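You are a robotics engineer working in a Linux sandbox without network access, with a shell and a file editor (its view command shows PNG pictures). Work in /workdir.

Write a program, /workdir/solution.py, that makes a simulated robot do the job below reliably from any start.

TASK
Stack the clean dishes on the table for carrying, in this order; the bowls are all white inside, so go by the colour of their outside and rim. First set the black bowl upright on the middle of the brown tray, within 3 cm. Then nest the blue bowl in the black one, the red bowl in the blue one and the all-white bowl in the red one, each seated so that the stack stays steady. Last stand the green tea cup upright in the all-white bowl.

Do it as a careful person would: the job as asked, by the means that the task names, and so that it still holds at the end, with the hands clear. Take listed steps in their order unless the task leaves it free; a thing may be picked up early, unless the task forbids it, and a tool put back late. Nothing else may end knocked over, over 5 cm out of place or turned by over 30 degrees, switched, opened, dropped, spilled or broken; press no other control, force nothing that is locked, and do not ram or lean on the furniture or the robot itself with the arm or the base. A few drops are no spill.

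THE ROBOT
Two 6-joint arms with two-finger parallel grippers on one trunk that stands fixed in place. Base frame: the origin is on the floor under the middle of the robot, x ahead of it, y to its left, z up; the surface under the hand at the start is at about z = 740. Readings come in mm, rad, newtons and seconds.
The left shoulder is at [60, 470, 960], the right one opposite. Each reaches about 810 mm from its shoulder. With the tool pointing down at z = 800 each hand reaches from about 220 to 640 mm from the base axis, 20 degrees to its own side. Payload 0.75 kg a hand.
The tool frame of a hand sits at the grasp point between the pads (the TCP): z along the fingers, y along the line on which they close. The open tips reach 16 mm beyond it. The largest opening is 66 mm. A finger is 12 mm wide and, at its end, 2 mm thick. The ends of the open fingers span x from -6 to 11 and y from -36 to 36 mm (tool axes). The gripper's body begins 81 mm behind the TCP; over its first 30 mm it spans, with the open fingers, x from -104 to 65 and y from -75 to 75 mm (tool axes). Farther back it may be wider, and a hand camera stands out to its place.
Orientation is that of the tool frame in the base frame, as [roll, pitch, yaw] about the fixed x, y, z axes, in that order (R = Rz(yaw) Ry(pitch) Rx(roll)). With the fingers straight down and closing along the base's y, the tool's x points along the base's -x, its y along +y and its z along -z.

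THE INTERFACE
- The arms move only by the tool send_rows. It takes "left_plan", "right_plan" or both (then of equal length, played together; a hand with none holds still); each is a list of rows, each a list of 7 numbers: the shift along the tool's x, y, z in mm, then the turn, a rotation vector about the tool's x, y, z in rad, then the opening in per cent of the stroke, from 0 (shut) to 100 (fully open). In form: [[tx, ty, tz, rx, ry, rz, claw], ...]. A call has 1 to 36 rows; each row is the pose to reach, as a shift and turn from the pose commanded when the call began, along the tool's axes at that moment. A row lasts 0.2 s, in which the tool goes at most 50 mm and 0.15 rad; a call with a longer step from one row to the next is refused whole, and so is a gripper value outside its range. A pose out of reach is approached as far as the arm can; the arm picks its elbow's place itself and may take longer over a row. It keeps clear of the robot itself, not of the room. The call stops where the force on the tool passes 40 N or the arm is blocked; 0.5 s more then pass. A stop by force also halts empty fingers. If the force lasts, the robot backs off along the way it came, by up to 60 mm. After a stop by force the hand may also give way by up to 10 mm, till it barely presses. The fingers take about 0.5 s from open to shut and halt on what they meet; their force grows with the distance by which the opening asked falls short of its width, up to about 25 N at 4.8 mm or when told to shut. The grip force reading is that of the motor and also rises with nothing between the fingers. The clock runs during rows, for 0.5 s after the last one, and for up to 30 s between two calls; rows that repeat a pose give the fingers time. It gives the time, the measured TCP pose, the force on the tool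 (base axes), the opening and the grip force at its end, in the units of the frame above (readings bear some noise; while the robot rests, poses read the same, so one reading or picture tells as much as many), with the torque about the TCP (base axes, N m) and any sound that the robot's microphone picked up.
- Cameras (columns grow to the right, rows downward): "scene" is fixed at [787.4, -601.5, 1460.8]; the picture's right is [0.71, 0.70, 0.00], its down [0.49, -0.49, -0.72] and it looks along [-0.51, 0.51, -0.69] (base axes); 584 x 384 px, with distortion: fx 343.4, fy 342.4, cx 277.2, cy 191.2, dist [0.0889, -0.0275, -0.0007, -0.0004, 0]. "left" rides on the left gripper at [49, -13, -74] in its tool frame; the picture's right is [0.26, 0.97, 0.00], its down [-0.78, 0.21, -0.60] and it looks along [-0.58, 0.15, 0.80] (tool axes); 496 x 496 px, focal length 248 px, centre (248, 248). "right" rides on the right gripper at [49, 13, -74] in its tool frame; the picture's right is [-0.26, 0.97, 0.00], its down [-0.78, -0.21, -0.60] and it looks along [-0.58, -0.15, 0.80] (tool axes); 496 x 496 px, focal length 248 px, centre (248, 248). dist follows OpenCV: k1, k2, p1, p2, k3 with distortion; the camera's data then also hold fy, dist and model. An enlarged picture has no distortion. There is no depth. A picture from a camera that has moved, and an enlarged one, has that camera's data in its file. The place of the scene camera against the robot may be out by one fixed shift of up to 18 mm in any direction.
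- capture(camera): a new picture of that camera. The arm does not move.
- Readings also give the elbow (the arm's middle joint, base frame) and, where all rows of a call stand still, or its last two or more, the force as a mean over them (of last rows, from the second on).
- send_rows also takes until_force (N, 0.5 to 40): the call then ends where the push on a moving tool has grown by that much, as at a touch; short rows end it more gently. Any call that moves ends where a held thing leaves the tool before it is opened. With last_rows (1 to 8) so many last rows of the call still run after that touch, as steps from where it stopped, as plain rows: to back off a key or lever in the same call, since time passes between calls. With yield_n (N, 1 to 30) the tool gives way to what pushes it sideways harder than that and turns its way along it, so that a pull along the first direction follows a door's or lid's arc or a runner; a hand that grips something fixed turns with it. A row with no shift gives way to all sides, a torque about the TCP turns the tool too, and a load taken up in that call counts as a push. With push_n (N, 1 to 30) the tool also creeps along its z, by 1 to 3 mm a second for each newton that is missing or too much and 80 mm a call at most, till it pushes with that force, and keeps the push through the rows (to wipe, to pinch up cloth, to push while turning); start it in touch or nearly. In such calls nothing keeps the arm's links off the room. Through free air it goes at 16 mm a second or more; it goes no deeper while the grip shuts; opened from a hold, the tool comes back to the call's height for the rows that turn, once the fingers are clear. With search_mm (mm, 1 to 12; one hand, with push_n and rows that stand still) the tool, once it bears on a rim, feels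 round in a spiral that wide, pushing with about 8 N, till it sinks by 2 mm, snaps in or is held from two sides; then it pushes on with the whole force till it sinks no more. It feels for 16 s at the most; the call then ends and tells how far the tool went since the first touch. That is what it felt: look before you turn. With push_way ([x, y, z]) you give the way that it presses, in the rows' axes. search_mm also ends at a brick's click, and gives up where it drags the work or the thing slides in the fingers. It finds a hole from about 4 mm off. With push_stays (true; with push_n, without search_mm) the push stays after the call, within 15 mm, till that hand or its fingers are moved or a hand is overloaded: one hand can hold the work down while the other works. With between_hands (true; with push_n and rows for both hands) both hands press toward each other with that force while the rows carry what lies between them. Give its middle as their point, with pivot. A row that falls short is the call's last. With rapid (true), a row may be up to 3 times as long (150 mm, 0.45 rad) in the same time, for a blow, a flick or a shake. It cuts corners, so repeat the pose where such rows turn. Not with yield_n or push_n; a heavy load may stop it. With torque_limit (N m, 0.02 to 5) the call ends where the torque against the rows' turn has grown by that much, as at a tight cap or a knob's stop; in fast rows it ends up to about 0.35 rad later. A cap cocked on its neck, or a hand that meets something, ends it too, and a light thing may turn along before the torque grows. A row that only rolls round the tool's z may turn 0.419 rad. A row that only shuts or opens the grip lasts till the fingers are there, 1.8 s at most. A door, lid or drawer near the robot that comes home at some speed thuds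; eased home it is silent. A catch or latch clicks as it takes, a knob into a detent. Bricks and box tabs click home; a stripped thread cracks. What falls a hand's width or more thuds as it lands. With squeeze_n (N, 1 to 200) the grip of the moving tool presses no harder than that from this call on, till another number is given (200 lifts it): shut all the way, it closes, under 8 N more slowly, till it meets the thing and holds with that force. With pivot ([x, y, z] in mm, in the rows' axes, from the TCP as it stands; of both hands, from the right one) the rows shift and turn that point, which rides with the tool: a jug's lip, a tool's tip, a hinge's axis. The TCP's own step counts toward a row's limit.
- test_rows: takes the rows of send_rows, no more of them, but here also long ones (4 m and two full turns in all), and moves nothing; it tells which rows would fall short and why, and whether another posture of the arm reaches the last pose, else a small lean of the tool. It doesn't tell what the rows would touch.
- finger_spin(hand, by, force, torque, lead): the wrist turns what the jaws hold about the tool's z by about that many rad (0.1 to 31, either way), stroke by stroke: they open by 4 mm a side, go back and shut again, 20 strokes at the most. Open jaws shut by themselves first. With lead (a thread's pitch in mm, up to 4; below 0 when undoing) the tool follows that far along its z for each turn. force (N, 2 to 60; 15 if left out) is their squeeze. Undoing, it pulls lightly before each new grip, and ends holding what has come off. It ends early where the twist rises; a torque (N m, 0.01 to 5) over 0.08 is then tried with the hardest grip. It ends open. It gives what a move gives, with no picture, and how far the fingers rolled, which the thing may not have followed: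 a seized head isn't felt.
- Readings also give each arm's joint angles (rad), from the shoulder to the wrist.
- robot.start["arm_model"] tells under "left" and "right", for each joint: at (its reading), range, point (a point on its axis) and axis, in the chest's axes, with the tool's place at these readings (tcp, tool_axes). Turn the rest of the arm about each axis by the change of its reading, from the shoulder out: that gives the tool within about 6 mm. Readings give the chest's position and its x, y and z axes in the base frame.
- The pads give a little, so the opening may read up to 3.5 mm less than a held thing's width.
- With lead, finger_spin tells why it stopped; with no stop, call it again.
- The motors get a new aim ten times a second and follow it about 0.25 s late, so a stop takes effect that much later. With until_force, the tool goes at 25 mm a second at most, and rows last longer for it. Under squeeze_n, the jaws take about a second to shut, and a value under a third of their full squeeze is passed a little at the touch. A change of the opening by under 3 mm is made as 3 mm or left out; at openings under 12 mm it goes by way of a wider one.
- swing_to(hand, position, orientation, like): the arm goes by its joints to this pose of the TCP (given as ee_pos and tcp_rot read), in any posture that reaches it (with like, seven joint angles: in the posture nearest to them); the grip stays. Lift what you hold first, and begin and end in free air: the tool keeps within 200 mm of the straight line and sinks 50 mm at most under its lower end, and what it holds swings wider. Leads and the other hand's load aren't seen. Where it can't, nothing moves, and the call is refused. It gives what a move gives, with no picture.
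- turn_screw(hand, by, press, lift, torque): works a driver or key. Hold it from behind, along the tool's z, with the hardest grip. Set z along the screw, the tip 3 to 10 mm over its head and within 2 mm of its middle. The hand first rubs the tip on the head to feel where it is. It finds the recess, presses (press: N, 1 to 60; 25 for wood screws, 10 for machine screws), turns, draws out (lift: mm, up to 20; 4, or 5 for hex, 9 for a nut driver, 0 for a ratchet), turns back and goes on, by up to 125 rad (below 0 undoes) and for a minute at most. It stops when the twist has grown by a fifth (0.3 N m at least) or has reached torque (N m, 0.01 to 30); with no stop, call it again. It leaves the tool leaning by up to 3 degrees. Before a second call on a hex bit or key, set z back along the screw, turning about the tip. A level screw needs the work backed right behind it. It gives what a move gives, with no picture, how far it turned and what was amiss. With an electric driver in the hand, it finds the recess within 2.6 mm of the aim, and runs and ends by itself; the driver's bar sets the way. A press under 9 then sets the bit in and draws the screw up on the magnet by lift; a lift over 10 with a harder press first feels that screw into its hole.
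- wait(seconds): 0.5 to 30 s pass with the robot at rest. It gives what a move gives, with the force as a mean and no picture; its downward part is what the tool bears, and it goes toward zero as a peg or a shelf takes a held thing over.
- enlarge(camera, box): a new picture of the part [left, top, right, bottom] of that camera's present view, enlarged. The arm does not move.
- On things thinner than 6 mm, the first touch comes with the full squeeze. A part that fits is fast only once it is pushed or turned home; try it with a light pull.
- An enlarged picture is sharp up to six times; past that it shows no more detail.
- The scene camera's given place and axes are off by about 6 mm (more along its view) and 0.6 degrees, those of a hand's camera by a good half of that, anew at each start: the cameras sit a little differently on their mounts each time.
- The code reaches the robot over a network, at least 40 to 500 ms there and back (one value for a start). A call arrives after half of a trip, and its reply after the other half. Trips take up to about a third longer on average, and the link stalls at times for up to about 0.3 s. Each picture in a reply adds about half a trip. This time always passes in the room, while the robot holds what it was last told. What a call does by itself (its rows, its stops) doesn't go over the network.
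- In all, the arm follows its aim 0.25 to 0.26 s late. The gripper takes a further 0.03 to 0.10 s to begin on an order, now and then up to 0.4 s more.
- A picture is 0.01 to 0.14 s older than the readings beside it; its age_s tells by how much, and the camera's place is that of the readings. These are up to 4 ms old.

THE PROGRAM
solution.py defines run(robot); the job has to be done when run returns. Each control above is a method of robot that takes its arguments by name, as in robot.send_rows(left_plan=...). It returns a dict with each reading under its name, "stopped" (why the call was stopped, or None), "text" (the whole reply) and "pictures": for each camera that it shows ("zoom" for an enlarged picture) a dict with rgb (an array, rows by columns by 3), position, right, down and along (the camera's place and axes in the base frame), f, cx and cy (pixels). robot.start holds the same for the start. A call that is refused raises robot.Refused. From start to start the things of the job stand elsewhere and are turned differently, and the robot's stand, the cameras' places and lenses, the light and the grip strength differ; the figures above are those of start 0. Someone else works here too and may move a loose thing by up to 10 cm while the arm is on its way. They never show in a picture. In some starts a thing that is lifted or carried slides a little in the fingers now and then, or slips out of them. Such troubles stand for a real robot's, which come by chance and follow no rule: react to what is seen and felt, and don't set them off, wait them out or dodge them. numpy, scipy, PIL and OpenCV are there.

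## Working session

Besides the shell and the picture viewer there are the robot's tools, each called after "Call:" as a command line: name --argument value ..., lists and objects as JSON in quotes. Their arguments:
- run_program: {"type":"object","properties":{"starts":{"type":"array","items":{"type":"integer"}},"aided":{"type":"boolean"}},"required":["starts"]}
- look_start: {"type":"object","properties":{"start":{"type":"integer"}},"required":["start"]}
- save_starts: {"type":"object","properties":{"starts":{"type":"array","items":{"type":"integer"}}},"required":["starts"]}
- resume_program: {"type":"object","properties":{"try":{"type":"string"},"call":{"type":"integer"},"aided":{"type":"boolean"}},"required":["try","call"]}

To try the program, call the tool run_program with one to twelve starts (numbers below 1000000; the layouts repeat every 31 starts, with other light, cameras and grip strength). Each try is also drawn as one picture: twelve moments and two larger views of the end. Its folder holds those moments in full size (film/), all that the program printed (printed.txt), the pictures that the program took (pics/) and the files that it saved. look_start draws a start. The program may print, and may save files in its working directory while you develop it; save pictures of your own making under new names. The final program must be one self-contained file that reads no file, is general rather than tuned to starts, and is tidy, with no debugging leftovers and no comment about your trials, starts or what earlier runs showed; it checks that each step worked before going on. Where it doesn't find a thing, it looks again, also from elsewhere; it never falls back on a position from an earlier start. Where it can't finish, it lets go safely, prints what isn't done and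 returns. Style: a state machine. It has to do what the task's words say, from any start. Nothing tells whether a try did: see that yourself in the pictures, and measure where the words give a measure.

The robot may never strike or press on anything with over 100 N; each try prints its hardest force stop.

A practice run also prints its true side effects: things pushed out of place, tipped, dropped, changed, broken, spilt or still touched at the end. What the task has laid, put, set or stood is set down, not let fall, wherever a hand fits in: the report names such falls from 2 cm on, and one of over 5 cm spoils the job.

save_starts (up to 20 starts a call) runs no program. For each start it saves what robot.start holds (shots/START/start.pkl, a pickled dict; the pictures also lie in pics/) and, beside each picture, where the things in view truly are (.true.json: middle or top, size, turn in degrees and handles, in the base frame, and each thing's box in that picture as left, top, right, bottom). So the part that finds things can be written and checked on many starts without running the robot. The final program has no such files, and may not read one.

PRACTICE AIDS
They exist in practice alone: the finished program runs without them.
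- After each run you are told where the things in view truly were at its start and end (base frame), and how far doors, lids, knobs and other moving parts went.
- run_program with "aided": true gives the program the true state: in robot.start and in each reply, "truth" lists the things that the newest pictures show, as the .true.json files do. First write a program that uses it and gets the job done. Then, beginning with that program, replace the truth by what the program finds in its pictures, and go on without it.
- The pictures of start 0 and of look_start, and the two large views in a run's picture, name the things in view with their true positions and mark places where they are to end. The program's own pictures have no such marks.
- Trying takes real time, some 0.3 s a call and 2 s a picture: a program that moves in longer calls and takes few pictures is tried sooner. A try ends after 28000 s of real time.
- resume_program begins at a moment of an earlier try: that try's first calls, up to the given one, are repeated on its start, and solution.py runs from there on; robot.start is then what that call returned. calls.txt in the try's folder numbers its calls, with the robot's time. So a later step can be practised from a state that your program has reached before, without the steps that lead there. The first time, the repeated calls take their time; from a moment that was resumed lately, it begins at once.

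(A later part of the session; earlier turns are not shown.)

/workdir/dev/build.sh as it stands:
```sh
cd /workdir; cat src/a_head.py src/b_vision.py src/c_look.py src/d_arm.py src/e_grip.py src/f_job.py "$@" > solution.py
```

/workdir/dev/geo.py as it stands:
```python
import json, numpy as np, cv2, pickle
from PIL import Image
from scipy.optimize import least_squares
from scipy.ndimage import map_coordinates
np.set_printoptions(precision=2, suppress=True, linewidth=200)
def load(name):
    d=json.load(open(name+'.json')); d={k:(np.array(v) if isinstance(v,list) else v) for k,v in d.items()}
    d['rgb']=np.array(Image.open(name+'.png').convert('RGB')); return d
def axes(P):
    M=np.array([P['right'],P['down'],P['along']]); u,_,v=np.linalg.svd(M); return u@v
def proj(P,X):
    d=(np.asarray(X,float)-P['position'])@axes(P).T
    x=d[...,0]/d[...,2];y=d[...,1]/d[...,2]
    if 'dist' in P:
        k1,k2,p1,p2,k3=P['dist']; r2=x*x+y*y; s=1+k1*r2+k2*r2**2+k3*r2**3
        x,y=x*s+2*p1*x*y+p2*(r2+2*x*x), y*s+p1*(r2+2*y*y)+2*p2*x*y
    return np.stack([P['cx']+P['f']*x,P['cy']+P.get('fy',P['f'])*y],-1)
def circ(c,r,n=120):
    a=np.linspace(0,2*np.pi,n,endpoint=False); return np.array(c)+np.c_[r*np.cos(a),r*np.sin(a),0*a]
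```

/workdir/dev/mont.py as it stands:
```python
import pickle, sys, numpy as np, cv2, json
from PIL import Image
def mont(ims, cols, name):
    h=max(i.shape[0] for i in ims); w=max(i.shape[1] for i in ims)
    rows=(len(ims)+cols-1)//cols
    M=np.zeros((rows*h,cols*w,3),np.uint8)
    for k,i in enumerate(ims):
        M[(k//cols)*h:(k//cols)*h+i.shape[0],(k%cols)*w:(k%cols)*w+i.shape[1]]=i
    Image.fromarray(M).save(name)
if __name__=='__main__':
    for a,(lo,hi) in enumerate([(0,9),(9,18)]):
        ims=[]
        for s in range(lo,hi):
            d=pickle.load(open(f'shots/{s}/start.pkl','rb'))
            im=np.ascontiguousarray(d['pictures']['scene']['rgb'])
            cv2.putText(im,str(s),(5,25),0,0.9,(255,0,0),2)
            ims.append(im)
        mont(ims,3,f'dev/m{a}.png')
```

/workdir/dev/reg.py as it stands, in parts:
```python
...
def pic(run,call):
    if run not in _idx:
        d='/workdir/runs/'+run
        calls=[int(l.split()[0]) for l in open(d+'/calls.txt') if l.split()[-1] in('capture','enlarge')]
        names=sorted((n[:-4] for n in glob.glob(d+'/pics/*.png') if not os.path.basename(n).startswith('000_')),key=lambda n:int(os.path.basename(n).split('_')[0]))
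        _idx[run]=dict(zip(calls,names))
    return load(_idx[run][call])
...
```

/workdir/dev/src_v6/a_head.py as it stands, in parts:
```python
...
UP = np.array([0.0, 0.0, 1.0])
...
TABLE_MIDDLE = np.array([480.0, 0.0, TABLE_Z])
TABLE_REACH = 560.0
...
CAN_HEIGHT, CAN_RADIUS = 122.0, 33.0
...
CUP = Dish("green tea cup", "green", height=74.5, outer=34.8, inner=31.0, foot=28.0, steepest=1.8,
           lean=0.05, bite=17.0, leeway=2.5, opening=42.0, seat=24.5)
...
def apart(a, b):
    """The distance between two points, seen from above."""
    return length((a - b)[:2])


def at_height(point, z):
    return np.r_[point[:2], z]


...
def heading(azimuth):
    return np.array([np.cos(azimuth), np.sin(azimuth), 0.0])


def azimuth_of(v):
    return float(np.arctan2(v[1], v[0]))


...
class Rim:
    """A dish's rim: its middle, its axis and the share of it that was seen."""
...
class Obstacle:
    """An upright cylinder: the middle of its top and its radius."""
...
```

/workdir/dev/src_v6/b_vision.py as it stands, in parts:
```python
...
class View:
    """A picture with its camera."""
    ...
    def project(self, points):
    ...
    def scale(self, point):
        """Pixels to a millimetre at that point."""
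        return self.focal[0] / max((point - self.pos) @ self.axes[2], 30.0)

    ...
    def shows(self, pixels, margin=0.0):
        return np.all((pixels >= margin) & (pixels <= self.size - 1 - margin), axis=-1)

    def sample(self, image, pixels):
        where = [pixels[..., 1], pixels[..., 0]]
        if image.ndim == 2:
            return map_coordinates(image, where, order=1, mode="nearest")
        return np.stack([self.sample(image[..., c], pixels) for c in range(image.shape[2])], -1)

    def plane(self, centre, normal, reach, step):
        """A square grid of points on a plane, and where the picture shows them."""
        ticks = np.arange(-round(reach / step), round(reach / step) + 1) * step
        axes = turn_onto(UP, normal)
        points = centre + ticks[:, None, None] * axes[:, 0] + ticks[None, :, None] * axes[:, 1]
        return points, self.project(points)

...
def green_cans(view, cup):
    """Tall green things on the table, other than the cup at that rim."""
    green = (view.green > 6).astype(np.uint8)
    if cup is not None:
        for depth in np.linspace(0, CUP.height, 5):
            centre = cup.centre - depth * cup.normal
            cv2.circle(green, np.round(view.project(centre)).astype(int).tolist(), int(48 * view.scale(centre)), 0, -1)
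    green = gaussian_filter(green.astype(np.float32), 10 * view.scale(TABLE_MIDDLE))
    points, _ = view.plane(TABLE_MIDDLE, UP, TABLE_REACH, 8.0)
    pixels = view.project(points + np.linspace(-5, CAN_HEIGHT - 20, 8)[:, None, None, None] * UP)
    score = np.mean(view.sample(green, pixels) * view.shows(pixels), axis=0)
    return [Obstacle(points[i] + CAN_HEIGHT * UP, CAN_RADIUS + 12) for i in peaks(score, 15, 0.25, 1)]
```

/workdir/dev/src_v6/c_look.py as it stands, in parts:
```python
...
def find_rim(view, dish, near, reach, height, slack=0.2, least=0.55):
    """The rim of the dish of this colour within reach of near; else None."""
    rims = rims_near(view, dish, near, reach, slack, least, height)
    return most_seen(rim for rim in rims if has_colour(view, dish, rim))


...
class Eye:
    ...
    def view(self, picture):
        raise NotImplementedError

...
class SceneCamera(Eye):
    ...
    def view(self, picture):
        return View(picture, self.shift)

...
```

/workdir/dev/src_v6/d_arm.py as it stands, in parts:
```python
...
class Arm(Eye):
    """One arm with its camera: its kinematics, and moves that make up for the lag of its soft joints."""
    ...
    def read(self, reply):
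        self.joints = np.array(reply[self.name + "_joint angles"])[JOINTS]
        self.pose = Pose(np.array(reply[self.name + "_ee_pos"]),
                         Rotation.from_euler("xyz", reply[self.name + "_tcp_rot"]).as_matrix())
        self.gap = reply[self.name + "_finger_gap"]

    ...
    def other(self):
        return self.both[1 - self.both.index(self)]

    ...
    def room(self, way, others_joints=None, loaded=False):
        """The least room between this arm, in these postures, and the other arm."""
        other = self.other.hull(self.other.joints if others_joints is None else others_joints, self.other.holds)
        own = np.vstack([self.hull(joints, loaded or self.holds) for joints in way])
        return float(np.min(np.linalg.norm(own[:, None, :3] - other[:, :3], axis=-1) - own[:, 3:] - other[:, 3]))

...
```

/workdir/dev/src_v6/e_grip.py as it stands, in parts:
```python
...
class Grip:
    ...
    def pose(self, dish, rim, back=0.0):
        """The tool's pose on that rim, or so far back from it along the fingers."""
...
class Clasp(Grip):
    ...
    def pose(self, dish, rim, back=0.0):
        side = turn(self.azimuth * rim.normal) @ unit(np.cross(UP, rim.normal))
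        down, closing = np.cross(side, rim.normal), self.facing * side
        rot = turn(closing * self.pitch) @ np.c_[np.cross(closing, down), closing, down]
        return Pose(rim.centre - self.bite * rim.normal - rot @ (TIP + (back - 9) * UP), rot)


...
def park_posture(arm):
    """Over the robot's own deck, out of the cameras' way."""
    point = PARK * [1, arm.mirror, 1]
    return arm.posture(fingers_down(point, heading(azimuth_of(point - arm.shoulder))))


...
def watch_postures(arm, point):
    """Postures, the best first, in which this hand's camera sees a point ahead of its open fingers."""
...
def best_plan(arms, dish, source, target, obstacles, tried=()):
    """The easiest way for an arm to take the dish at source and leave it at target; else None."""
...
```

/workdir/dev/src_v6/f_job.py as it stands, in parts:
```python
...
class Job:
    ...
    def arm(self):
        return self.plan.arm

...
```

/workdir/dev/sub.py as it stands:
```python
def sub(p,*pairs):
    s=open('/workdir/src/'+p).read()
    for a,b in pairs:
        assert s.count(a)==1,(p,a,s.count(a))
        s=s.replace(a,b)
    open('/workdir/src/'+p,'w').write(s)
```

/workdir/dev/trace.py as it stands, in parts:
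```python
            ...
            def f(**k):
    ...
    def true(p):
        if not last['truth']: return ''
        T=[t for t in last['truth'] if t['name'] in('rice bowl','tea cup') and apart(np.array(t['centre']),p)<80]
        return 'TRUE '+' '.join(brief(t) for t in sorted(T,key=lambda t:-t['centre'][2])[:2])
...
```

Call:
run_program --starts '[201,202,217,218,219,220,221,222,223,224,225,226]' --aided true

```text
start 201: the program ran to its end; ended at 454 s after 306 calls; force stops 0; side effects: none; picture: runs/038_start201/film.png
truly, at the start (base frame, mm): rice bowl middle [277.0, 264.0, 771.0], turned -133.0 degrees; guest room tray middle [313.0, 14.0, 750.0], turned -173.0 degrees; rice bowl middle [251.0, -226.0, 771.0], turned 7.0 degrees; rice bowl middle [430.0, 235.0, 771.0], turned -3.0 degrees; rice bowl middle [490.0, -217.0, 771.0], turned -71.0 degrees; tea cup middle [530.0, 62.0, 778.0], turned 11.0 degrees
truly, at the end (base frame, mm): rice bowl middle [310.0, 17.0, 775.0], turned 118.0 degrees; guest room tray middle [313.0, 18.0, 750.0], turned -172.0 degrees; rice bowl middle [310.0, 17.0, 788.0], turned 82.0 degrees; rice bowl middle [310.0, 18.0, 809.0], turned -84.0 degrees; rice bowl middle [309.0, 17.0, 825.0], turned -12.0 degrees; tea cup middle [309.0, 18.0, 843.0], turned 128.0 degrees
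setback @70 blue: the fingers don't get round the blue bowl's rim
MISHAP blue 0.71
setback @98 blue: a move was stopped (practice mishap)
MISHAP green 0.94
setback @246 green: a move was stopped (practice mishap)
Done: the four bowls are nested on the tray and the cup stands in the top one.

start 202: the program ran to its end; ended at 364 s after 261 calls; force stops 0; side effects: none; picture: runs/038_start202/film.png
truly, at the start (base frame, mm): rice bowl middle [310.0, 156.0, 771.0], turned -4.0 degrees; guest room tray middle [305.0, -100.0, 750.0], turned -90.0 degrees; rice bowl middle [304.0, -345.0, 771.0], turned -95.0 degrees; rice bowl middle [548.0, 110.0, 771.0], turned 41.0 degrees; rice bowl middle [557.0, -337.0, 771.0], turned -140.0 degrees; tea cup middle [543.0, -71.0, 778.0], turned -105.0 degrees; desk bell middle [705.0, -360.0, 771.0], turned -90.0 degrees
truly, at the end (base frame, mm): rice bowl middle [308.0, -102.0, 775.0], turned -84.0 degrees; guest room tray middle [305.0, -100.0, 750.0], turned -90.0 degrees; rice bowl middle [308.0, -102.0, 788.0], turned 24.0 degrees; rice bowl middle [308.0, -102.0, 801.0], turned 24.0 degrees; rice bowl middle [308.0, -102.0, 823.0], turned -137.0 degrees; tea cup middle [308.0, -100.0, 841.0], turned -74.0 degrees
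MISHAP white 0.33
setback @143 white: a move was stopped (practice mishap)
MISHAP green 0.4
setback @202 green: a move was stopped (practice mishap)
setback @217 green: the fingers don't get round the green tea cup's rim
Done: the four bowls are nested on the tray and the cup stands in the top one.

start 217: the program ran to its end; ended at 388 s after 280 calls; force stops 0; side effects: none; picture: runs/038_start217/film.png
truly, at the start (base frame, mm): rice bowl middle [258.0, 183.0, 771.0], turned -6.0 degrees; guest room tray middle [336.0, -81.0, 750.0], turned -87.0 degrees; rice bowl middle [310.0, -345.0, 771.0], turned 21.0 degrees; rice bowl middle [443.0, 195.0, 771.0], turned 141.0 degrees; rice bowl middle [555.0, -348.0, 771.0], turned -180.0 degrees; tea cup middle [595.0, -159.0, 778.0], turned -111.0 degrees; drink can middle [670.0, 150.0, 801.0], turned -60.0 degrees
truly, at the end (base frame, mm): rice bowl middle [334.0, -76.0, 775.0], turned 158.0 degrees; guest room tray middle [335.0, -78.0, 750.0], turned -87.0 degrees; rice bowl middle [334.0, -76.0, 788.0], turned 122.0 degrees; rice bowl middle [334.0, -76.0, 806.0], turned 128.0 degrees; rice bowl middle [334.0, -76.0, 828.0], turned -70.0 degrees; tea cup middle [333.0, -75.0, 846.0], turned -87.0 degrees
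MISHAP black 0.88
setback @20 black: a move was stopped (practice mishap)
setback @86 blue: the fingers don't get round the blue bowl's rim
MISHAP red 0.72
setback @150 red: a move was stopped (practice mishap)
Done: the four bowls are nested on the tray and the cup stands in the top one.

start 218: the program ran to its end; ended at 991 s after 572 calls; force stops 0; side effects: none; picture: runs/038_start218/film.png
truly, at the start (base frame, mm): rice bowl middle [244.0, 105.0, 771.0], turned -162.0 degrees; guest room tray middle [350.0, -142.0, 750.0], turned -90.0 degrees; rice bowl middle [320.0, -395.0, 771.0], turned 14.0 degrees; rice bowl middle [384.0, 106.0, 771.0], turned 142.0 degrees; rice bowl middle [559.0, -391.0, 771.0], turned 54.0 degrees; tea cup middle [607.0, -228.0, 778.0], turned -8.0 degrees; drink can middle [670.0, 100.0, 801.0], turned -60.0 degrees
truly, at the end (base frame, mm): rice bowl middle [352.0, -141.0, 775.0], turned 162.0 degrees; guest room tray middle [350.0, -145.0, 750.0], turned -91.0 degrees; rice bowl middle [388.0, -395.0, 771.0], turned -84.0 degrees; rice bowl middle [384.0, 106.0, 771.0], turned 142.0 degrees; rice bowl middle [559.0, -391.0, 771.0], turned 54.0 degrees; tea cup middle [607.0, -228.0, 778.0], turned -8.0 degrees
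setback @73 blue: a move was stopped (stopped in row 30 (right hand): the held thing left the tool; the commanded pose is now the measured one)
setback @116 blue: the stack isn't to be seen
setback @209 blue: the stack isn't to be seen
setback @257 blue: the stack isn't to be seen
setback @301 blue: the stack isn't to be seen
setback @348 blue: the stack isn't to be seen
setback @393 blue: the stack isn't to be seen
setback @442 blue: the stack isn't to be seen
setback @486 blue: the stack isn't to be seen
setback @530 blue: a move was stopped (stopped in row 9 (right hand): the held thing left the tool; the commanded pose is now the measured one)
setback @557 blue: the stack isn't to be seen
Not done, as the stack isn't to be seen: black bowl, blue bowl, red bowl, all-white bowl, green tea cup not stacked.

start 219: the program ran to its end; ended at 546 s after 408 calls; force stops 0; side effects: none; picture: runs/038_start219/film.png
truly, at the start (base frame, mm): rice bowl middle [275.0, 237.0, 771.0], turned -141.0 degrees; guest room tray middle [358.0, -52.0, 750.0], turned -94.0 degrees; rice bowl middle [334.0, -349.0, 771.0], turned 76.0 degrees; rice bowl middle [468.0, 229.0, 771.0], turned -143.0 degrees; rice bowl middle [511.0, -300.0, 771.0], turned 75.0 degrees; tea cup middle [620.0, -117.0, 778.0], turned 78.0 degrees; drink can middle [720.0, 150.0, 801.0], turned -60.0 degrees
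truly, at the end (base frame, mm): rice bowl middle [364.0, -51.0, 775.0], turned -157.0 degrees; guest room tray middle [357.0, -54.0, 750.0], turned -94.0 degrees; rice bowl middle [364.0, -50.0, 795.0], turned -111.0 degrees; rice bowl middle [364.0, -50.0, 808.0], turned -3.0 degrees; rice bowl middle [364.0, -51.0, 822.0], turned 177.0 degrees; tea cup middle [363.0, -50.0, 840.0], turned 163.0 degrees
MISHAP blue 0.9
setback @71 blue: a move was stopped (practice mishap)
setback @109 blue: the stack isn't to be seen
setback @172 black: the black bowl is off the tray's middle
setback @208 blue: the fingers don't get round the blue bowl's rim
MISHAP red 0.71
setback @271 red: a move was stopped (practice mishap)
Done: the four bowls are nested on the tray and the cup stands in the top one.

start 220: the program ran to its end; ended at 545 s after 401 calls; force stops 0; side effects: none; picture: runs/038_start220/film.png
truly, at the start (base frame, mm): rice bowl middle [383.0, 276.0, 771.0], turned -100.0 degrees; guest room tray middle [334.0, -58.0, 750.0], turned 100.0 degrees; rice bowl middle [340.0, -295.0, 771.0], turned -90.0 degrees; rice bowl middle [599.0, 120.0, 771.0], turned -90.0 degrees; rice bowl middle [586.0, -216.0, 771.0], turned -4.0 degrees; tea cup middle [561.0, -24.0, 778.0], turned 70.0 degrees; drink can middle [720.0, 200.0, 801.0], turned -60.0 degrees
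truly, at the end (base frame, mm): rice bowl middle [331.0, -58.0, 775.0], turned 164.0 degrees; guest room tray middle [334.0, -59.0, 750.0], turned 100.0 degrees; rice bowl middle [331.0, -58.0, 796.0], turned 71.0 degrees; rice bowl middle [331.0, -58.0, 817.0], turned -121.0 degrees; rice bowl middle [331.0, -58.0, 839.0], turned 37.0 degrees; tea cup middle [331.0, -59.0, 857.0], turned 119.0 degrees
MISHAP blue 0.81
setback @74 blue: a move was stopped (practice mishap)
setback @87 blue: the stack is off the tray's middle
setback @95 blue: the blue bowl can't go straight to its place
MISHAP green 0.91
setback @302 green: a move was stopped (practice mishap)
setback @316 green: the green tea cup can't go straight to its place
Done: the four bowls are nested on the tray and the cup stands in the top one.

start 221: the program ran to its end; ended at 661 s after 391 calls; force stops 0; side effects: none; picture: runs/038_start221/film.png
truly, at the start (base frame, mm): rice bowl middle [315.0, 346.0, 771.0], turned -174.0 degrees; guest room tray middle [325.0, 47.0, 750.0], turned -93.0 degrees; rice bowl middle [310.0, -235.0, 771.0], turned -79.0 degrees; rice bowl middle [614.0, 279.0, 771.0], turned 131.0 degrees; rice bowl middle [492.0, -206.0, 771.0], turned -20.0 degrees; tea cup middle [576.0, 104.0, 778.0], turned -89.0 degrees
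truly, at the end (base frame, mm): rice bowl middle [325.0, 49.0, 775.0], turned 74.0 degrees; guest room tray middle [325.0, 52.0, 750.0], turned -92.0 degrees; rice bowl middle [325.0, 50.0, 794.0], turned 155.0 degrees; rice bowl middle [326.0, 49.0, 816.0], turned 106.0 degrees; rice bowl middle [325.0, 50.0, 838.0], turned -23.0 degrees; tea cup middle [325.0, 50.0, 856.0], turned -59.0 degrees
MISHAP blue 0.58
setback @66 blue: a move was stopped (practice mishap)
setback @90 blue: a move was stopped (stopped in row 5 (right hand): the held thing left the tool; the commanded pose is now the measured one)
setback @114 blue: a move was stopped (stopped in row 9 (right hand): the held thing left the tool; the commanded pose is now the measured one)
setback @163 blue: the fingers don't get round the blue bowl's rim
setback @320 green: the fingers don't get round the green tea cup's rim
MISHAP green 0.69
setback @343 green: a move was stopped (practice mishap)
Done: the four bowls are nested on the tray and the cup stands in the top one.

start 222: the program ran to its end; ended at 472 s after 300 calls; force stops 0; side effects: none; picture: runs/038_start222/film.png
truly, at the start (base frame, mm): rice bowl middle [263.0, 190.0, 771.0], turned -86.0 degrees; guest room tray middle [319.0, -100.0, 750.0], turned -90.0 degrees; rice bowl middle [288.0, -339.0, 771.0], turned 69.0 degrees; rice bowl middle [425.0, 168.0, 771.0], turned -46.0 degrees; rice bowl middle [477.0, -393.0, 771.0], turned -19.0 degrees; tea cup middle [618.0, -172.0, 778.0], turned 108.0 degrees; desk bell middle [719.0, -360.0, 771.0], turned -90.0 degrees; drink can middle [720.0, 100.0, 801.0], turned -60.0 degrees
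truly, at the end (base frame, mm): rice bowl middle [325.0, -98.0, 775.0], turned -44.0 degrees; guest room tray middle [319.0, -100.0, 750.0], turned -90.0 degrees; rice bowl middle [325.0, -97.0, 795.0], turned 2.0 degrees; rice bowl middle [325.0, -98.0, 816.0], turned -128.0 degrees; rice bowl middle [325.0, -98.0, 838.0], turned 36.0 degrees; tea cup middle [323.0, -97.0, 856.0], turned -85.0 degrees
MISHAP white 0.57
setback @142 white: a move was stopped (practice mishap)
MISHAP green 0.43
setback @202 green: a move was stopped (practice mishap)
setback @218 green: the green tea cup can't go straight to its place
Done: the four bowls are nested on the tray and the cup stands in the top one.

start 223: the program ran to its end; ended at 384 s after 268 calls; force stops 0; side effects: none; picture: runs/038_start223/film.png
truly, at the start (base frame, mm): rice bowl middle [276.0, 376.0, 771.0], turned 63.0 degrees; guest room tray middle [318.0, 100.0, 750.0], turned -90.0 degrees; rice bowl middle [283.0, -185.0, 771.0], turned 123.0 degrees; rice bowl middle [565.0, 275.0, 771.0], turned 155.0 degrees; rice bowl middle [506.0, -26.0, 771.0], turned -65.0 degrees; tea cup middle [583.0, 132.0, 778.0], turned 153.0 degrees; drink can middle [720.0, 300.0, 801.0], turned -60.0 degrees
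truly, at the end (base frame, mm): rice bowl middle [319.0, 87.0, 775.0], turned -32.0 degrees; guest room tray middle [317.0, 100.0, 750.0], turned -90.0 degrees; rice bowl middle [318.0, 87.0, 789.0], turned 76.0 degrees; rice bowl middle [319.0, 87.0, 803.0], turned 40.0 degrees; rice bowl middle [320.0, 88.0, 824.0], turned -19.0 degrees; tea cup middle [321.0, 87.0, 842.0], turned 104.0 degrees
MISHAP red 0.93
setback @111 red: a move was stopped (practice mishap)
MISHAP white 0.31
setback @183 white: a move was stopped (practice mishap)
Done: the four bowls are nested on the tray and the cup stands in the top one.

start 224: the program ran to its end; ended at 448 s after 337 calls; force stops 0; side effects: none; picture: runs/038_start224/film.png
truly, at the start (base frame, mm): rice bowl middle [274.0, 271.0, 771.0], turned -172.0 degrees; guest room tray middle [296.0, -38.0, 750.0], turned 87.0 degrees; rice bowl middle [368.0, -284.0, 771.0], turned 56.0 degrees; rice bowl middle [485.0, 254.0, 771.0], turned 142.0 degrees; rice bowl middle [521.0, -291.0, 771.0], turned 176.0 degrees; tea cup middle [545.0, -82.0, 778.0], turned 143.0 degrees; drink can middle [670.0, 200.0, 801.0], turned -60.0 degrees
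truly, at the end (base frame, mm): rice bowl middle [293.0, -36.0, 775.0], turned -108.0 degrees; guest room tray middle [296.0, -38.0, 750.0], turned 87.0 degrees; rice bowl middle [293.0, -36.0, 795.0], turned -25.0 degrees; rice bowl middle [293.0, -36.0, 809.0], turned 47.0 degrees; rice bowl middle [293.0, -36.0, 822.0], turned -97.0 degrees; tea cup middle [294.0, -34.0, 840.0], turned 11.0 degrees
MISHAP blue 0.7
setback @71 blue: a move was stopped (practice mishap)
MISHAP green 0.99
setback @236 green: a move was stopped (practice mishap)
setback @274 green: the green tea cup can't go straight to its place
Done: the four bowls are nested on the tray and the cup stands in the top one.

start 225: the program ran to its end; ended at 577 s after 328 calls; force stops 0; side effects: none; picture: runs/038_start225/film.png
truly, at the start (base frame, mm): rice bowl middle [303.0, 398.0, 771.0], turned -83.0 degrees; guest room tray middle [359.0, 174.0, 750.0], turned 8.0 degrees; rice bowl middle [329.0, -124.0, 771.0], turned -2.0 degrees; rice bowl middle [533.0, 402.0, 771.0], turned -166.0 degrees; rice bowl middle [597.0, -151.0, 771.0], turned 80.0 degrees; tea cup middle [677.0, 191.0, 778.0], turned 126.0 degrees; drink can middle [670.0, 350.0, 801.0], turned -60.0 degrees
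truly, at the end (base frame, mm): rice bowl middle [366.0, 169.0, 775.0], turned -151.0 degrees; guest room tray middle [363.0, 173.0, 750.0], turned 8.0 degrees; rice bowl middle [366.0, 170.0, 796.0], turned 17.0 degrees; rice bowl middle [366.0, 170.0, 817.0], turned 3.0 degrees; rice bowl middle [366.0, 169.0, 839.0], turned 24.0 degrees; tea cup middle [367.0, 168.0, 857.0], turned 123.0 degrees
MISHAP red 0.64
setback @107 red: a move was stopped (practice mishap)
MISHAP white 0.91
setback @188 white: a move was stopped (practice mishap)
setback @210 white: the all-white bowl doesn't lie as it seemed to
setback @263 green: a move was stopped (the other arm is in the way)
setback @269 green: the stack isn't to be seen
Done: the four bowls are nested on the tray and the cup stands in the top one.

start 226: the program ran to its end; ended at 342 s after 257 calls; force stops 0; side effects: none; picture: runs/038_start226/film.png
truly, at the start (base frame, mm): rice bowl middle [397.0, 177.0, 771.0], turned -170.0 degrees; guest room tray middle [321.0, -87.0, 750.0], turned -92.0 degrees; rice bowl middle [341.0, -338.0, 771.0], turned 162.0 degrees; rice bowl middle [590.0, 165.0, 771.0], turned 111.0 degrees; rice bowl middle [641.0, -285.0, 771.0], turned -151.0 degrees; tea cup middle [594.0, -118.0, 778.0], turned -143.0 degrees
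truly, at the end (base frame, mm): rice bowl middle [326.0, -89.0, 775.0], turned 96.0 degrees; guest room tray middle [319.0, -87.0, 750.0], turned -91.0 degrees; rice bowl middle [326.0, -89.0, 788.0], turned -84.0 degrees; rice bowl middle [326.0, -89.0, 801.0], turned 96.0 degrees; rice bowl middle [326.0, -89.0, 815.0], turned -156.0 degrees; tea cup middle [327.0, -88.0, 833.0], turned -57.0 degrees
MISHAP red 0.69
setback @111 red: a move was stopped (practice mishap)
MISHAP white 0.98
setback @172 white: a move was stopped (practice mishap)
Done: the four bowls are nested on the tray and the cup stands in the top one.
```

```bash
cd /workdir; sed -n '/#4[0-9] /,/#130/p' runs/038_start218/trace.txt | grep -v "find_dishes \(red\|white\|green\)" | cut -c1-175 | head -75; echo ...; sed -n '/#209/,/#260/p' runs/038_start218/trace.txt | grep -v "find_dishes \(red\|white\|green\)\|straddle" | cut -c1-175 | head -40
```

```text
SURVEY #41 t79
   #43 find_dishes blue [ 333. -392.  804.] d[ -6.  -9. -11.] n0.5 s0.96  TRUE [ 320 -395  771]t0y14
   #45 find_dishes black [ 362. -139.  804.] d[ -7.  -8. -12.] n0.6 s0.98  TRUE [ 351 -139  775]t0y87
CHOOSE #50 t79
    black right az -79/-183 f-1 p0.00 c0.8 tray [ 360.5 -143.   760. ] cans [array([ 384., -168.,  862.])] shift [ 0.   0.  -8.5]
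SURVEY #50 t79
   #52 find_dishes blue [ 333. -393.  804.] d[ -7. -10. -12.] n0.5 s0.97  TRUE [ 320 -395  771]t0y14
   #60 stack_fault black [ 362. -139.  805.] d[0. 1. 1.] n0.7 s0.95  TRUE [ 351 -139  775]t0y87
CHOOSE #60 t79
    blue right az -254/-132 f-1 p0.00 c0.8 tray [ 360.5 -143.   760. ] cans [array([ 384., -168.,  862.])] shift [ 0.   0.  -8.5]
WATCH #60 t79
   #63 find_stack black [ 351. -134.  795.] d[ 1. -3. -4.] n1.7 s0.90  TRUE [ 351 -139  775]t0y87
REACH #63 t99
   #65 reach blue [ 332. -399.  807.] d[-0. -6.  3.] n4.4 s0.86  TRUE [ 320 -395  771]t0y14
STRADDLE #65 t105
   #67 straddle blue [ 328. -392.  804.] d[ 0.  2. -1.] n3.6 s0.74 togo [ 0.3  1.3 30.2] TRUE [ 320 -395  771]t0y14
   #69 straddle blue [ 327. -391.  803.] d[-0.  0. -1.] n3.4 s0.68 togo [-1.   0.6  1. ] TRUE [ 320 -395  771]t0y14
PINCH #69 t112
   F [1.4 3.2 7.4] gap 3.2 z 805.0
LIFT #70 t115
   #72 held_rim blue [ 325. -390.  824.] d[-0.  1. -1.] n3.4 s0.64  TRUE [ 318 -393  792]t0y14
CARRY #72 t117
   !! stopped 73 stopped in row 30 (right hand): the held thing left the tool; the commanded pose is now the measured one | 
   SETBACK a move was stopped (stopped in row 30 (right hand): the held thing left the tool; the commanded pose is now the measured one)
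RECOVER #73 t125
SURVEY #73 t125
   #88 stack_fault black NONE  TRUE [ 369 -164  782]t52y78
SEARCH #88 t132
   #90 lying blue at [ 362. -139.  821.] ['[ 411. -254.  811.] n[ 26. -57.  78.] s0.85'] 0.6s TRUE [ 391 -241  783]t39y100
CHOOSE #90 t132
    blue right az -208/-132 f-1 p0.00 c1.1 tray [ 360.5 -143.   760. ] cans [] shift [ 0.   0.  -8.5]
WATCH #90 t132
REACH #90 t132
   #92 reach blue [ 394. -266.  798.] d[-18. -13. -13.] n35.4 s0.92  TRUE [ 391 -241  783]t39y100
STRADDLE #92 t150
   #94 straddle blue [ 394. -258.  801.] d[0. 8. 3.] n36.1 s0.76 togo [-10.    5.4  33.4] TRUE [ 391 -241  783]t39y100
   #96 straddle blue [ 394. -258.  801.] d[-0.  0.  0.] n36.0 s0.74 togo [-2.   0.3 28.1] TRUE [ 391 -241  783]t39y100
   #98 straddle blue [ 394. -256.  802.] d[-0.  2.  1.] n36.3 s0.65 togo [-0.7  0.5  1.3] TRUE [ 391 -241  783]t39y100
PINCH #98 t159
   F [0.9 0.5 4.5] gap 3.2 z 833.0
LIFT #99 t162
   #101 held_rim blue [ 386. -262.  848.] d[-5. -4. -2.] n37.0 s0.52  TRUE [ 383 -245  830]t41y92
CARRY #101 t165
   #103 held_rim blue [ 361. -139.  903.] d[-1. -0.  1.] n3.8 s0.57  TRUE [ 359 -139  876]t6y174 [ 369 -164  782]t49y79
AIM #103 t172
STEP_ASIDE #103 t172
WATCH #104 t176
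   #107 find_stack black NONE  TRUE [ 368 -166  782]t52y79
   #110 find_stack black NONE  TRUE [ 368 -166  782]t52y79
   #113 find_stack black NONE  TRUE [ 368 -166  782]t52y79
   #116 find_stack black NONE  TRUE [ 368 -166  782]t52y79
   SETBACK the stack isn't to be seen
LAY_ASIDE #116 t194
CARRY #117 t199
   #119 held_rim blue [ 386. -391.  895.] d[ 0. -1. -1.] n0.3 s0.62  TRUE [ 380 -389  862]t4y64
AIM #119 t208
LOWER #119 t208
SET_DOWN #121 t213
   F [-0.9 -1.  -1.6] gap 3.5 z 804.6
RELEASE #127 t222
SURVEY #131 t234
   #134 find_dishes blue [ 400. -391.  803.] d[ -6. -10. -13.] n0.6 s0.97  TRUE [ 388 -392  771]t0y63
SEARCH #143 t234
   #145 lying black at [ 362. -139.  800.] ['[ 382. -194.  793.] n[ 22. -76.  61.] s0.99'] 1.2s TRUE [ 368 -166  782]t52y79
CHOOSE #145 t234
    black right az -259/-183 f-1 p0.00 c1.1 tray [ 360.5 -143.   760. ] cans [] shift [ 0.   0.  -8.5]
REACH #145 t234
   #147 reach black [ 369. -198.  790.] d[-12.  -4.  -3.] n48.1 s0.98  TRUE [ 368 -166  782]t52y79
STRADDLE #147 t252
   #149 straddle black [ 370. -191.  794.] d[1. 7. 4.] n48.9 s0.82 togo [-5.8 10.1 30. ] TRUE [ 368 -166  782]t52y79
   #151 straddle black [ 370. -191.  794.] d[ 0. -0. -0.] n48.7 s0.78 togo [-3.3  2.6 28.3] TRUE [ 368 -166  782]t52y79
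   #153 straddle black [ 370. -189.  795.] d[-0.  2.  1.] n48.7 s0.62 togo [3.5 1.3 0.3] TRUE [ 368 -166  782]t52y79
PINCH #153 t261
   F [-6.4 -5.6  4.1] gap 4.5 z 837.1
LIFT #154 t264
...
WATCH #209 t363
   SETBACK the stack isn't to be seen
LAY_ASIDE #209 t363
CARRY #209 t363
   #211 held_rim blue [ 399. -386.  950.] d[ 2. -1. -8.] n5.0 s0.68  TRUE [ 393 -387  916]t6y-93
AIM #211 t366
LOWER #211 t366
SET_DOWN #213 t373
   F [ 3.5 -1.  -2.6] gap 3.5 z 807.2
RELEASE #220 t384
SURVEY #224 t395
   #226 find_dishes blue [ 408. -397.  803.] d[ -6.  -9. -12.] n0.6 s0.97  TRUE [ 396 -399  771]t0y-95
   #228 find_dishes black [ 362. -142.  803.] d[ -7.  -9. -12.] n0.8 s0.98  TRUE [ 352 -142  775]t0y162
CHOOSE #233 t395
    black right az -47/-217 f-1 p0.00 c3.1 tray [ 360.5 -143.   760. ] cans [array([ 384., -176.,  862.])] shift [ 0.   0.  -8.5]
SURVEY #233 t395
   #235 find_dishes blue [ 408. -397.  803.] d[ -6.  -9. -12.] n0.6 s0.97  TRUE [ 396 -399  771]t0y-95
   #243 stack_fault black [ 362. -142.  805.] d[1. 1. 1.] n0.7 s0.93  TRUE [ 352 -142  775]t0y162
CHOOSE #243 t395
    blue right az -228/-208 f-1 p0.00 c2.9 tray [ 360.5 -143.   760. ] cans [array([ 384., -176.,  862.])] shift [ 0.   0.  -8.5]
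WATCH #243 t395
REACH #243 t395
   #245 reach blue [ 406. -402.  808.] d[-2. -5.  5.] n3.7 s0.90  TRUE [ 396 -399  771]t0y-95
STRADDLE #245 t416
PINCH #251 t425
   F [ 1.2 -0.2 -0.5] gap 3.2 z 805.2
LIFT #252 t428
   #254 held_rim blue [ 392. -397.  822.] d[-8. -4. -2.] n4.6 s0.55  TRUE [ 388 -400  790]t3y-103
CARRY #254 t430
   #256 held_rim blue [ 355. -146.  954.] d[ 1. -0. -4.] n3.4 s0.69  TRUE [ 351 -148  920]t3y-81 [ 352 -142  775]t0y162
AIM #256 t436
STEP_ASIDE #256 t436
WATCH #257 t441
   SETBACK the stack isn't to be seen
LAY_ASIDE #257 t441
CARRY #257 t441
   #259 held_rim blue [ 388. -395.  959.] d[-0.  0. -0.] n2.8 s0.60  TRUE [ 382 -396  923]t1y-91
AIM #259 t444
LOWER #259 t444
SET_DOWN #261 t452
```

```bash
cd /workdir/dev && grep -h "cans" ../runs/038_start218/trace.txt | sed 's/.*cans//' | uniq -c; cat > t49.py <<'EOF'
from lib import *
from reg import pic
run='038_start218'
calls=[int(l.split()[0]) for l in open(f'/workdir/runs/{run}/calls.txt') if l.split()[-1]=='capture']
ims=[]
for c in (calls[0],42):
    p=pic(run,c); v=View(p,-8.5*UP); print(c,p['rgb'].shape,green_cans(v,Rim(np.array([618,-228,815.]),UP)))
    ims+=[np.ascontiguousarray(p['rgb']),np.dstack([np.clip((v.green+10)*8,0,255).astype(np.uint8)]*3)]
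mont(ims,2,'/workdir/dev/m.png')
EOF
python t49.py
```

```text
      1  [array([408., 128., 862.])] shift [ 0.   0.  -8.5]
      2  [array([ 384., -168.,  862.])] shift [ 0.   0.  -8.5]
      2  [] shift [ 0.   0.  -8.5]
     17  [array([ 384., -176.,  862.])] shift [ 0.   0.  -8.5]
3 (384, 584, 3) [Obstacle(top=array([408., 128., 862.]), radius=45.0)]
42 (384, 584, 3) [Obstacle(top=array([ 384., -168.,  862.]), radius=45.0)]
```

View /workdir/dev/m.png

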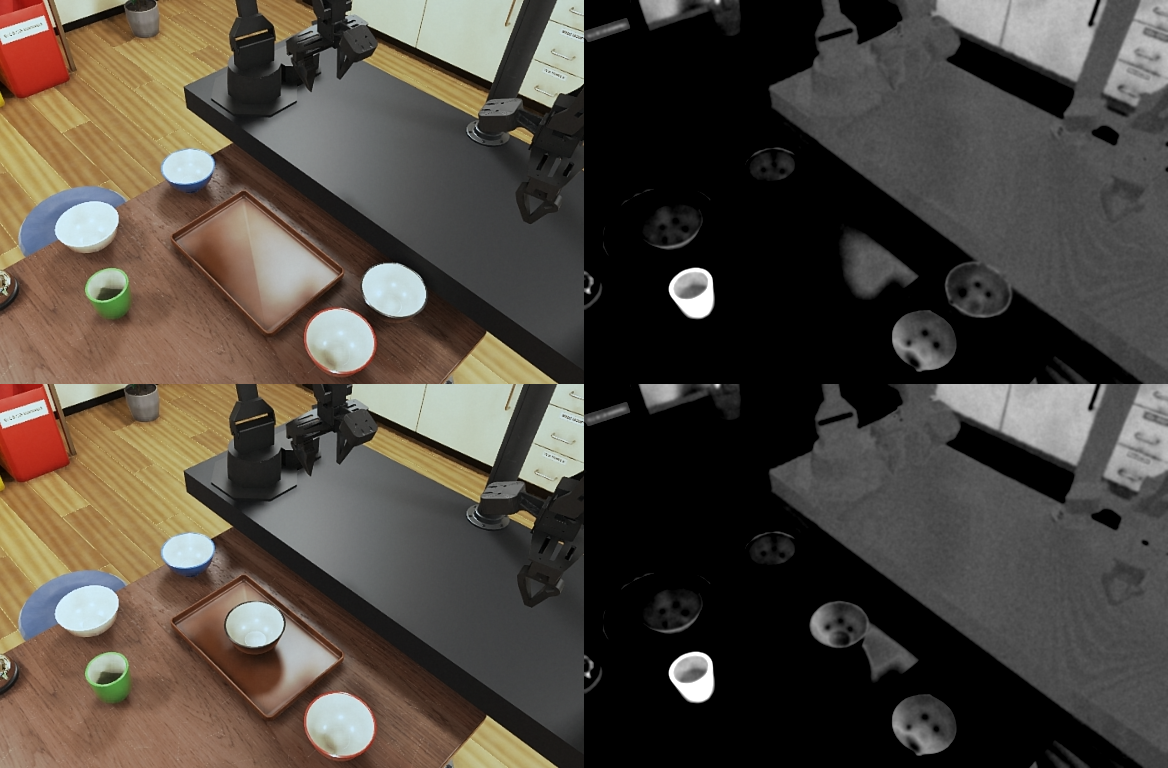

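```bash
cd /workdir/dev && cat > t50.py <<'EOF'
from lib import *
from reg import pic
from multiprocessing import Pool
def cans(view,cup,a,b):
    green = (view.green > a+b*view.rgb[...,1]).astype(np.uint8)
    for depth in np.linspace(0, CUP.height, 5):
        centre = cup.centre - depth * cup.normal
        cv2.circle(green, np.round(view.project(centre)).astype(int).tolist(), int(48 * view.scale(centre)), 0, -1)
    green = gaussian_filter(green.astype(np.float32), 10 * view.scale(TABLE_MIDDLE))
    points, _ = view.plane(TABLE_MIDDLE, UP, TABLE_REACH, 8.0)
    pixels = view.project(points + np.linspace(-5, CAN_HEIGHT - 20, 8)[:, None, None, None] * UP)
    score = np.mean(view.sample(green, pixels) * view.shows(pixels), axis=0)
    i=np.unravel_index(score.argmax(),score.shape); return score[i],points[i]
PAR=((6,0),(3,.05),(2,.08),(2,.11),(0,.15))
def one(f):
    T=json.load(open(f))['things']; v=View(load(f[:-10]))
    c=[t for t in T if 'cup' in t['name']][0]; cup=Rim(np.array(c['centre'])+37*UP,UP); cup=find_rim(v,CUP,cup,60,60,least=.3) or cup
    can=[np.array(t['centre']) for t in T if 'can' in t['name']]
    return [(s,apart(p,can[0]) if can else -1) for s,p in (cans(v,cup,*ab) for ab in PAR)]
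F=sorted(glob.glob('/workdir/shots/*/pics/000_scene.true.json'))
with Pool(2) as P: R=np.array(P.map(one,F))
for k,ab in enumerate(PAR):
    s,d=R[:,k].T; has=d>=0
    print(ab,'cans',has.sum(),'found',((s>.25)&(d<70)&has).sum(),'wrong place',((s>.25)&(d>=70)).sum(),'low',np.sort(s[has])[:6],'false',np.sort(s[~has])[-5:])
    v=View(pic('038_start218',42),-8.5*UP); print('    218:',cans(v,Rim(np.array([618,-228,815.]),UP),*ab))
EOF
python t50.py; grep -h "cans \[array" ../runs/0[23]*/trace.txt | sed 's/.*cans \[array(\[//' | awk -F, '$1<600{print $1,$2}' | sort | uniq -c
```

```text
(6, 0) cans 52 found 29 wrong place 0 low [0. 0. 0. 0. 0. 0.] false [0.63 0.63 0.63 0.64 0.66]
    218: (np.float32(0.3810207), array([ 384., -168.,  740.]))
(3, 0.05) cans 52 found 29 wrong place 0 low [0. 0. 0. 0. 0. 0.] false [0.62 0.63 0.63 0.63 0.65]
    218: (np.float32(0.015558599), array([ 744., -368.,  740.]))
(2, 0.08) cans 52 found 28 wrong place 0 low [0. 0. 0. 0. 0. 0.] false [0.62 0.62 0.62 0.63 0.64]
    218: (np.float32(0.009757359), array([ 744., -368.,  740.]))
(2, 0.11) cans 52 found 25 wrong place 0 low [0. 0. 0. 0. 0. 0.] false [0.61 0.61 0.61 0.62 0.62]
    218: (np.float32(0.0059637483), array([ 744., -368.,  740.]))
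(0, 0.15) cans 52 found 25 wrong place 0 low [0. 0. 0. 0. 0. 0.] false [0.6  0.6  0.61 0.61 0.62]
    218: (np.float32(0.00840124), array([ -80., -536.,  740.]))
      2  384.  -168.
     17  384.  -176.
      1 408.  128.
```

```bash
cd /workdir/dev && cat >> t50.py <<'EOF'
for f,r in list(zip(F,R)):
    T=json.load(open(f))['things']; can=[t for t in T if 'can' in t['name']]
    if (can and r[1,0]<.25) or (not can and r[1,0]>.25): print(f.split('/')[3],round(r[1,0],2),can and (can[0]['centre'][:2],can[0].get('box')),end='; ')
EOF
python t50.py | tail -1 | cut -c1-1800
```

```text
100 0.54 []; 101 0.43 []; 102 0.0 ([720.0, 100.0], [257, 357, 310, 390]); 104 0.0 ([670.0, 100.0], [172, 357, 222, 391]); 107 0.6 []; 109 0.03 ([720.0, 100.0], [50, 350, 119, 395]); 11 0.61 []; 110 0.63 []; 111 0.61 []; 13 0.0 ([720.0, 150.0], None); 14 0.65 []; 15 0.46 []; 16 0.54 []; 172 0.62 []; 18 0.2 ([720.0, 300.0], [84, 341, 146, 393]); 19 0.6 []; 3 0.0 ([720.0, 200.0], [351, 367, 404, 393]); 32 0.0 ([670.0, 100.0], None); 37 0.1 ([720.0, 300.0], [423, 356, 481, 393]); 38 0.0 ([670.0, 200.0], [387, 373, 443, 393]); 4 0.5 []; 43 0.0 ([720.0, 150.0], None); 45 0.09 ([720.0, 300.0], [76, 348, 139, 393]); 5 0.0 ([720.0, 100.0], [361, 384, 390, 391]); 6 0.0 ([720.0, 300.0], [77, 368, 129, 394]); 62 0.0 ([670.0, 150.0], None); 63 0.0 ([670.0, 100.0], [85, 371, 140, 394]); 69 0.0 ([670.0, 200.0], [378, 370, 432, 393]); 70 0.19 ([670.0, 350.0], [376, 301, 423, 355]); 73 0.0 ([670.0, 100.0], [136, 364, 186, 392]); 76 0.63 []; 77 0.0 ([720.0, 200.0], None); 78 0.0 ([720.0, 100.0], None); 80 0.0 ([720.0, 300.0], [302, 357, 337, 392]); 81 0.0 ([720.0, 200.0], [221, 357, 259, 390]); 97 0.63 []; 98 0.0 ([720.0, 100.0], None); 
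```

```bash
cd /workdir && sed -n '/#25[0-9]/,/#29[0-9]/p' runs/038_start225/trace.txt | grep -v "find_dishes\|straddle" | cut -c1-165 | head -34; echo; sed -n '/MISHAP blue/,/#112/p' runs/038_start219/trace.txt | grep "stack\|SETB\|lying\| az " | cut -c1-165 | head
```

```text
   #251 stack_fault white [378. 180. 870.] d[ 3. -4. -2.] n0.9 s0.83  TRUE [366 169 839]t1y24 [366 170 817]t1y3
CHOOSE #251 t436
    green left az 97/138 f1 p0.60 c2.7 tray [369.7 184.1 760. ] cans [] shift [  0.    0.  -11.8]
WATCH #251 t436
   #254 find_stack white [362. 149. 850.] d[-0.  1. -1.] n2.7 s0.92  TRUE [366 169 839]t1y24 [366 170 817]t1y3
REACH #254 t444
   #256 reach green [678. 189. 813.] d[-10. -12.   1.] n4.8 s0.95  TRUE [677 191 778]t0y126
STRADDLE #256 t451
PINCH #260 t457
   F [-10.3   5.2   4.3] gap 5.8 z 812.0
LIFT #261 t460
   #263 held_rim green [673. 186. 836.] d[-6.  0.  0.] n5.1 s0.61  TRUE [676 190 799]t3y116
CARRY #263 t461
   SETBACK a move was stopped (the other arm is in the way)
RECOVER #263 t461
   #266 held_rim green [672. 187. 871.] d[ 0. -0.  0.] n5.3 s0.58  TRUE [675 190 833]t3y116
CARRY #266 t468
   #268 held_rim green [355. 146. 981.] d[ 0. -0. -1.] n4.4 s0.65  TRUE [354 151 940]t3y156 [366 169 839]t1y24
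AIM #268 t475
STEP_ASIDE #268 t475
WATCH #269 t479
   SETBACK the stack isn't to be seen
LAY_ASIDE #269 t479
CARRY #269 t479
   #271 held_rim green [403. 356. 982.] d[ 0. -0. -0.] n4.2 s0.62  TRUE [400 359 941]t1y156
AIM #271 t482
LOWER #271 t482
SET_DOWN #273 t489
   F [-1.   0.9 -2.9] gap 5.8 z 813.2
RELEASE #279 t498
SURVEY #283 t509
   #288 stack_fault red NONE  TRUE [366 169 839]t1y24 [366 170 817]t1y3
CHOOSE #288 t509
    white left az 97/137 f1 p0.60 c2.7 tray [369.7 184.1 760. ] cans [] shift [  0.    0.  -11.8]

   SETBACK a move was stopped (practice mishap)
   #82 stack_fault black NONE  TRUE [320 -28 782]t46y-73
    blue right az -102/-124 f1 p0.00 c0.4 tray [350.2 -40.2 760. ] cans [] shift [  0.    0.  -11.5]
   #97 find_stack black NONE  TRUE [320 -28 782]t46y-73
   #100 find_stack black NONE  TRUE [320 -28 782]t46y-73
   #103 find_stack black NONE  TRUE [320 -28 782]t46y-73
   #106 find_stack black NONE  TRUE [320 -28 782]t46y-73
   #109 find_stack black NONE  TRUE [320 -28 782]t46y-73
   SETBACK the stack isn't to be seen
```

```bash
cd /workdir && cat > /tmp/e5.py <<'EOF'
exec(open('dev/sub.py').read())
sub('b_vision.py',("green = (view.green > 6).astype(np.uint8)","green = (view.green > 3 + 0.05 * view.rgb[..., 1]).astype(np.uint8)"))
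EOF
python /tmp/e5.py; cd dev; cat > t51.py <<'EOF'
from lib import *
from multiprocessing import Pool
class R: pass
r=R(); r.start=pickle.load(open('/workdir/shots/0/start.pkl','rb')); arms=[]; arms+=[Arm(r,h,arms) for h in('left','right')]
for b in arms: b.joints=park_posture(b)
def one(k):
    s,rep=k%20,k//20; rng=np.random.default_rng(k)
    T=json.load(open(f'/workdir/shots/{s}/pics/000_scene.true.json'))['things']; tr=[t for t in T if 'tray' in t['name']][0]; T.remove(tr)
    c=np.array(tr['centre']); cup=np.array(T[4]['centre'])+37*UP+rep*np.r_[rng.normal(size=2)*25,0]
    seat=Rim(at_height(c,885.),UP); ob=[Obstacle(at_height(c,860.),58)]+[Obstacle(np.r_[t['centre'][:2],862.],45) for t in T if 'can' in t['name']]
    src=Rim(cup,UP); p=best_plan(arms,CUP,src,seat,ob)
    if p is None: return s,None
    way=p.way(CUP,src,seat); rooms=[round(p.arm.room(way,j,loaded=True)) for j in watch_postures(p.arm.other,seat.centre-10*UP)]
    lean=-p.leave.pose(CUP,seat).rot[:,2]@heading(azimuth_of(p.arm.other.shoulder-c))
    return s,p.arm.name[0],'p%.2f f%d c%.1f lean %.2f'%(p.take.pitch,p.take.facing,p.cost,lean),rooms
with Pool(2) as P: O=P.map(one,range(40))
for o in O:
    if o[1] is None or max(o[3])<75 or 'p0.00' not in o[2]: print(*o)
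EOF
python t51.py
```

```text
0 r p0.30 f-1 c1.3 lean 0.24 [53, 27, 74, -8, -6]
1 r p0.00 f-1 c0.5 lean -0.02 [30, -18, 41, -41]
2 r p0.45 f1 c2.2 lean -0.41 [100, 84, 108, 42, 64]
3 r p0.45 f1 c2.6 lean -0.40 [75, 55, 94, 14, 37]
4 l p-0.30 f1 c1.6 lean -0.28 [98, 59, 94, 10, 43]
5 r p-0.30 f-1 c1.6 lean -0.28 [73, 31, 76, -49, 8]
6 l p-0.30 f1 c1.4 lean -0.28 [69, 24, 71, -63, 4]
7 r p0.30 f-1 c1.3 lean 0.21 [64, 32, 73, -4, 8]
8 l p0.60 f1 c2.6 lean 0.52 [2, -24, 36, -49]
9 r p-0.30 f-1 c2.0 lean -0.28 [73, 28, 74, -23, 8]
10 r p0.60 f1 c2.8 lean -0.54 [70, 60, 98, 33]
12 r p-0.30 f-1 c1.3 lean -0.27 [100, 63, 104, 20, 47]
13 l p0.30 f-1 c2.3 lean -0.30 [108, 75, 113, 36, 62]
14 l p0.45 f-1 c2.0 lean -0.40 [59, 29, 70, -48, 20]
15 l p-0.30 f1 c1.4 lean -0.27 [98, 61, 96, 20, 47]
16 r p-0.30 f-1 c1.4 lean -0.27 [52, 6, 47, -58, -3]
17 l p0.45 f1 c2.1 lean 0.38 [42, 17, 68, -16, -16]
18 l p0.45 f-1 c2.2 lean -0.40 [76, 48, 75, -37, 23]
19 l p0.60 f-1 c3.2 lean -0.54 [48, 29, 76, 5]
0 r p-0.30 f-1 c1.4 lean -0.28 [78, 34, 89, -15, 15]
1 r p-0.30 f-1 c1.4 lean -0.29 [39, -5, 46, -35]
2 r p-0.30 f-1 c1.3 lean -0.29 [94, 57, 104, 14, 39]
3 r p0.60 f1 c2.7 lean -0.51 [76, 64, 97, 26, 45]
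4 l p0.45 f-1 c2.0 lean -0.40 [110, 97, 107, 52, 74]
5 r p0.30 f-1 c2.0 lean 0.23 [56, 30, 66, -55, -2]
6 l p-0.30 f1 c1.5 lean -0.28 [42, -4, 37, -82, -9]
7 r p0.45 f1 c2.1 lean -0.38 [109, 99, 107, 52, 82]
8 l p0.45 f1 c2.0 lean 0.39 [6, -24, 45, -55]
9 r p-0.30 f-1 c1.6 lean -0.28 [74, 28, 77, -22, 10]
10 r p0.75 f1 c5.3 lean -0.65 [55, 51, 82, 28]
12 r p0.45 f-1 c2.1 lean 0.34 [56, 21, 71, -10, -3]
13 l p0.45 f-1 c2.4 lean -0.44 [115, 87, 109, 53, 75]
14 l p0.60 f-1 c2.6 lean -0.51 [52, 29, 70, -43, 17]
16 r p0.00 f-1 c0.7 lean -0.03 [32, -15, 27, -70, -19]
17 l p0.60 f1 c2.8 lean 0.49 [38, 9, 63, -26, -32]
18 l p0.60 f1 c3.1 lean 0.47 [40, -1, 44, -68, -22]
19 l p0.60 f-1 c2.9 lean -0.54 [51, 32, 79, 8]
```

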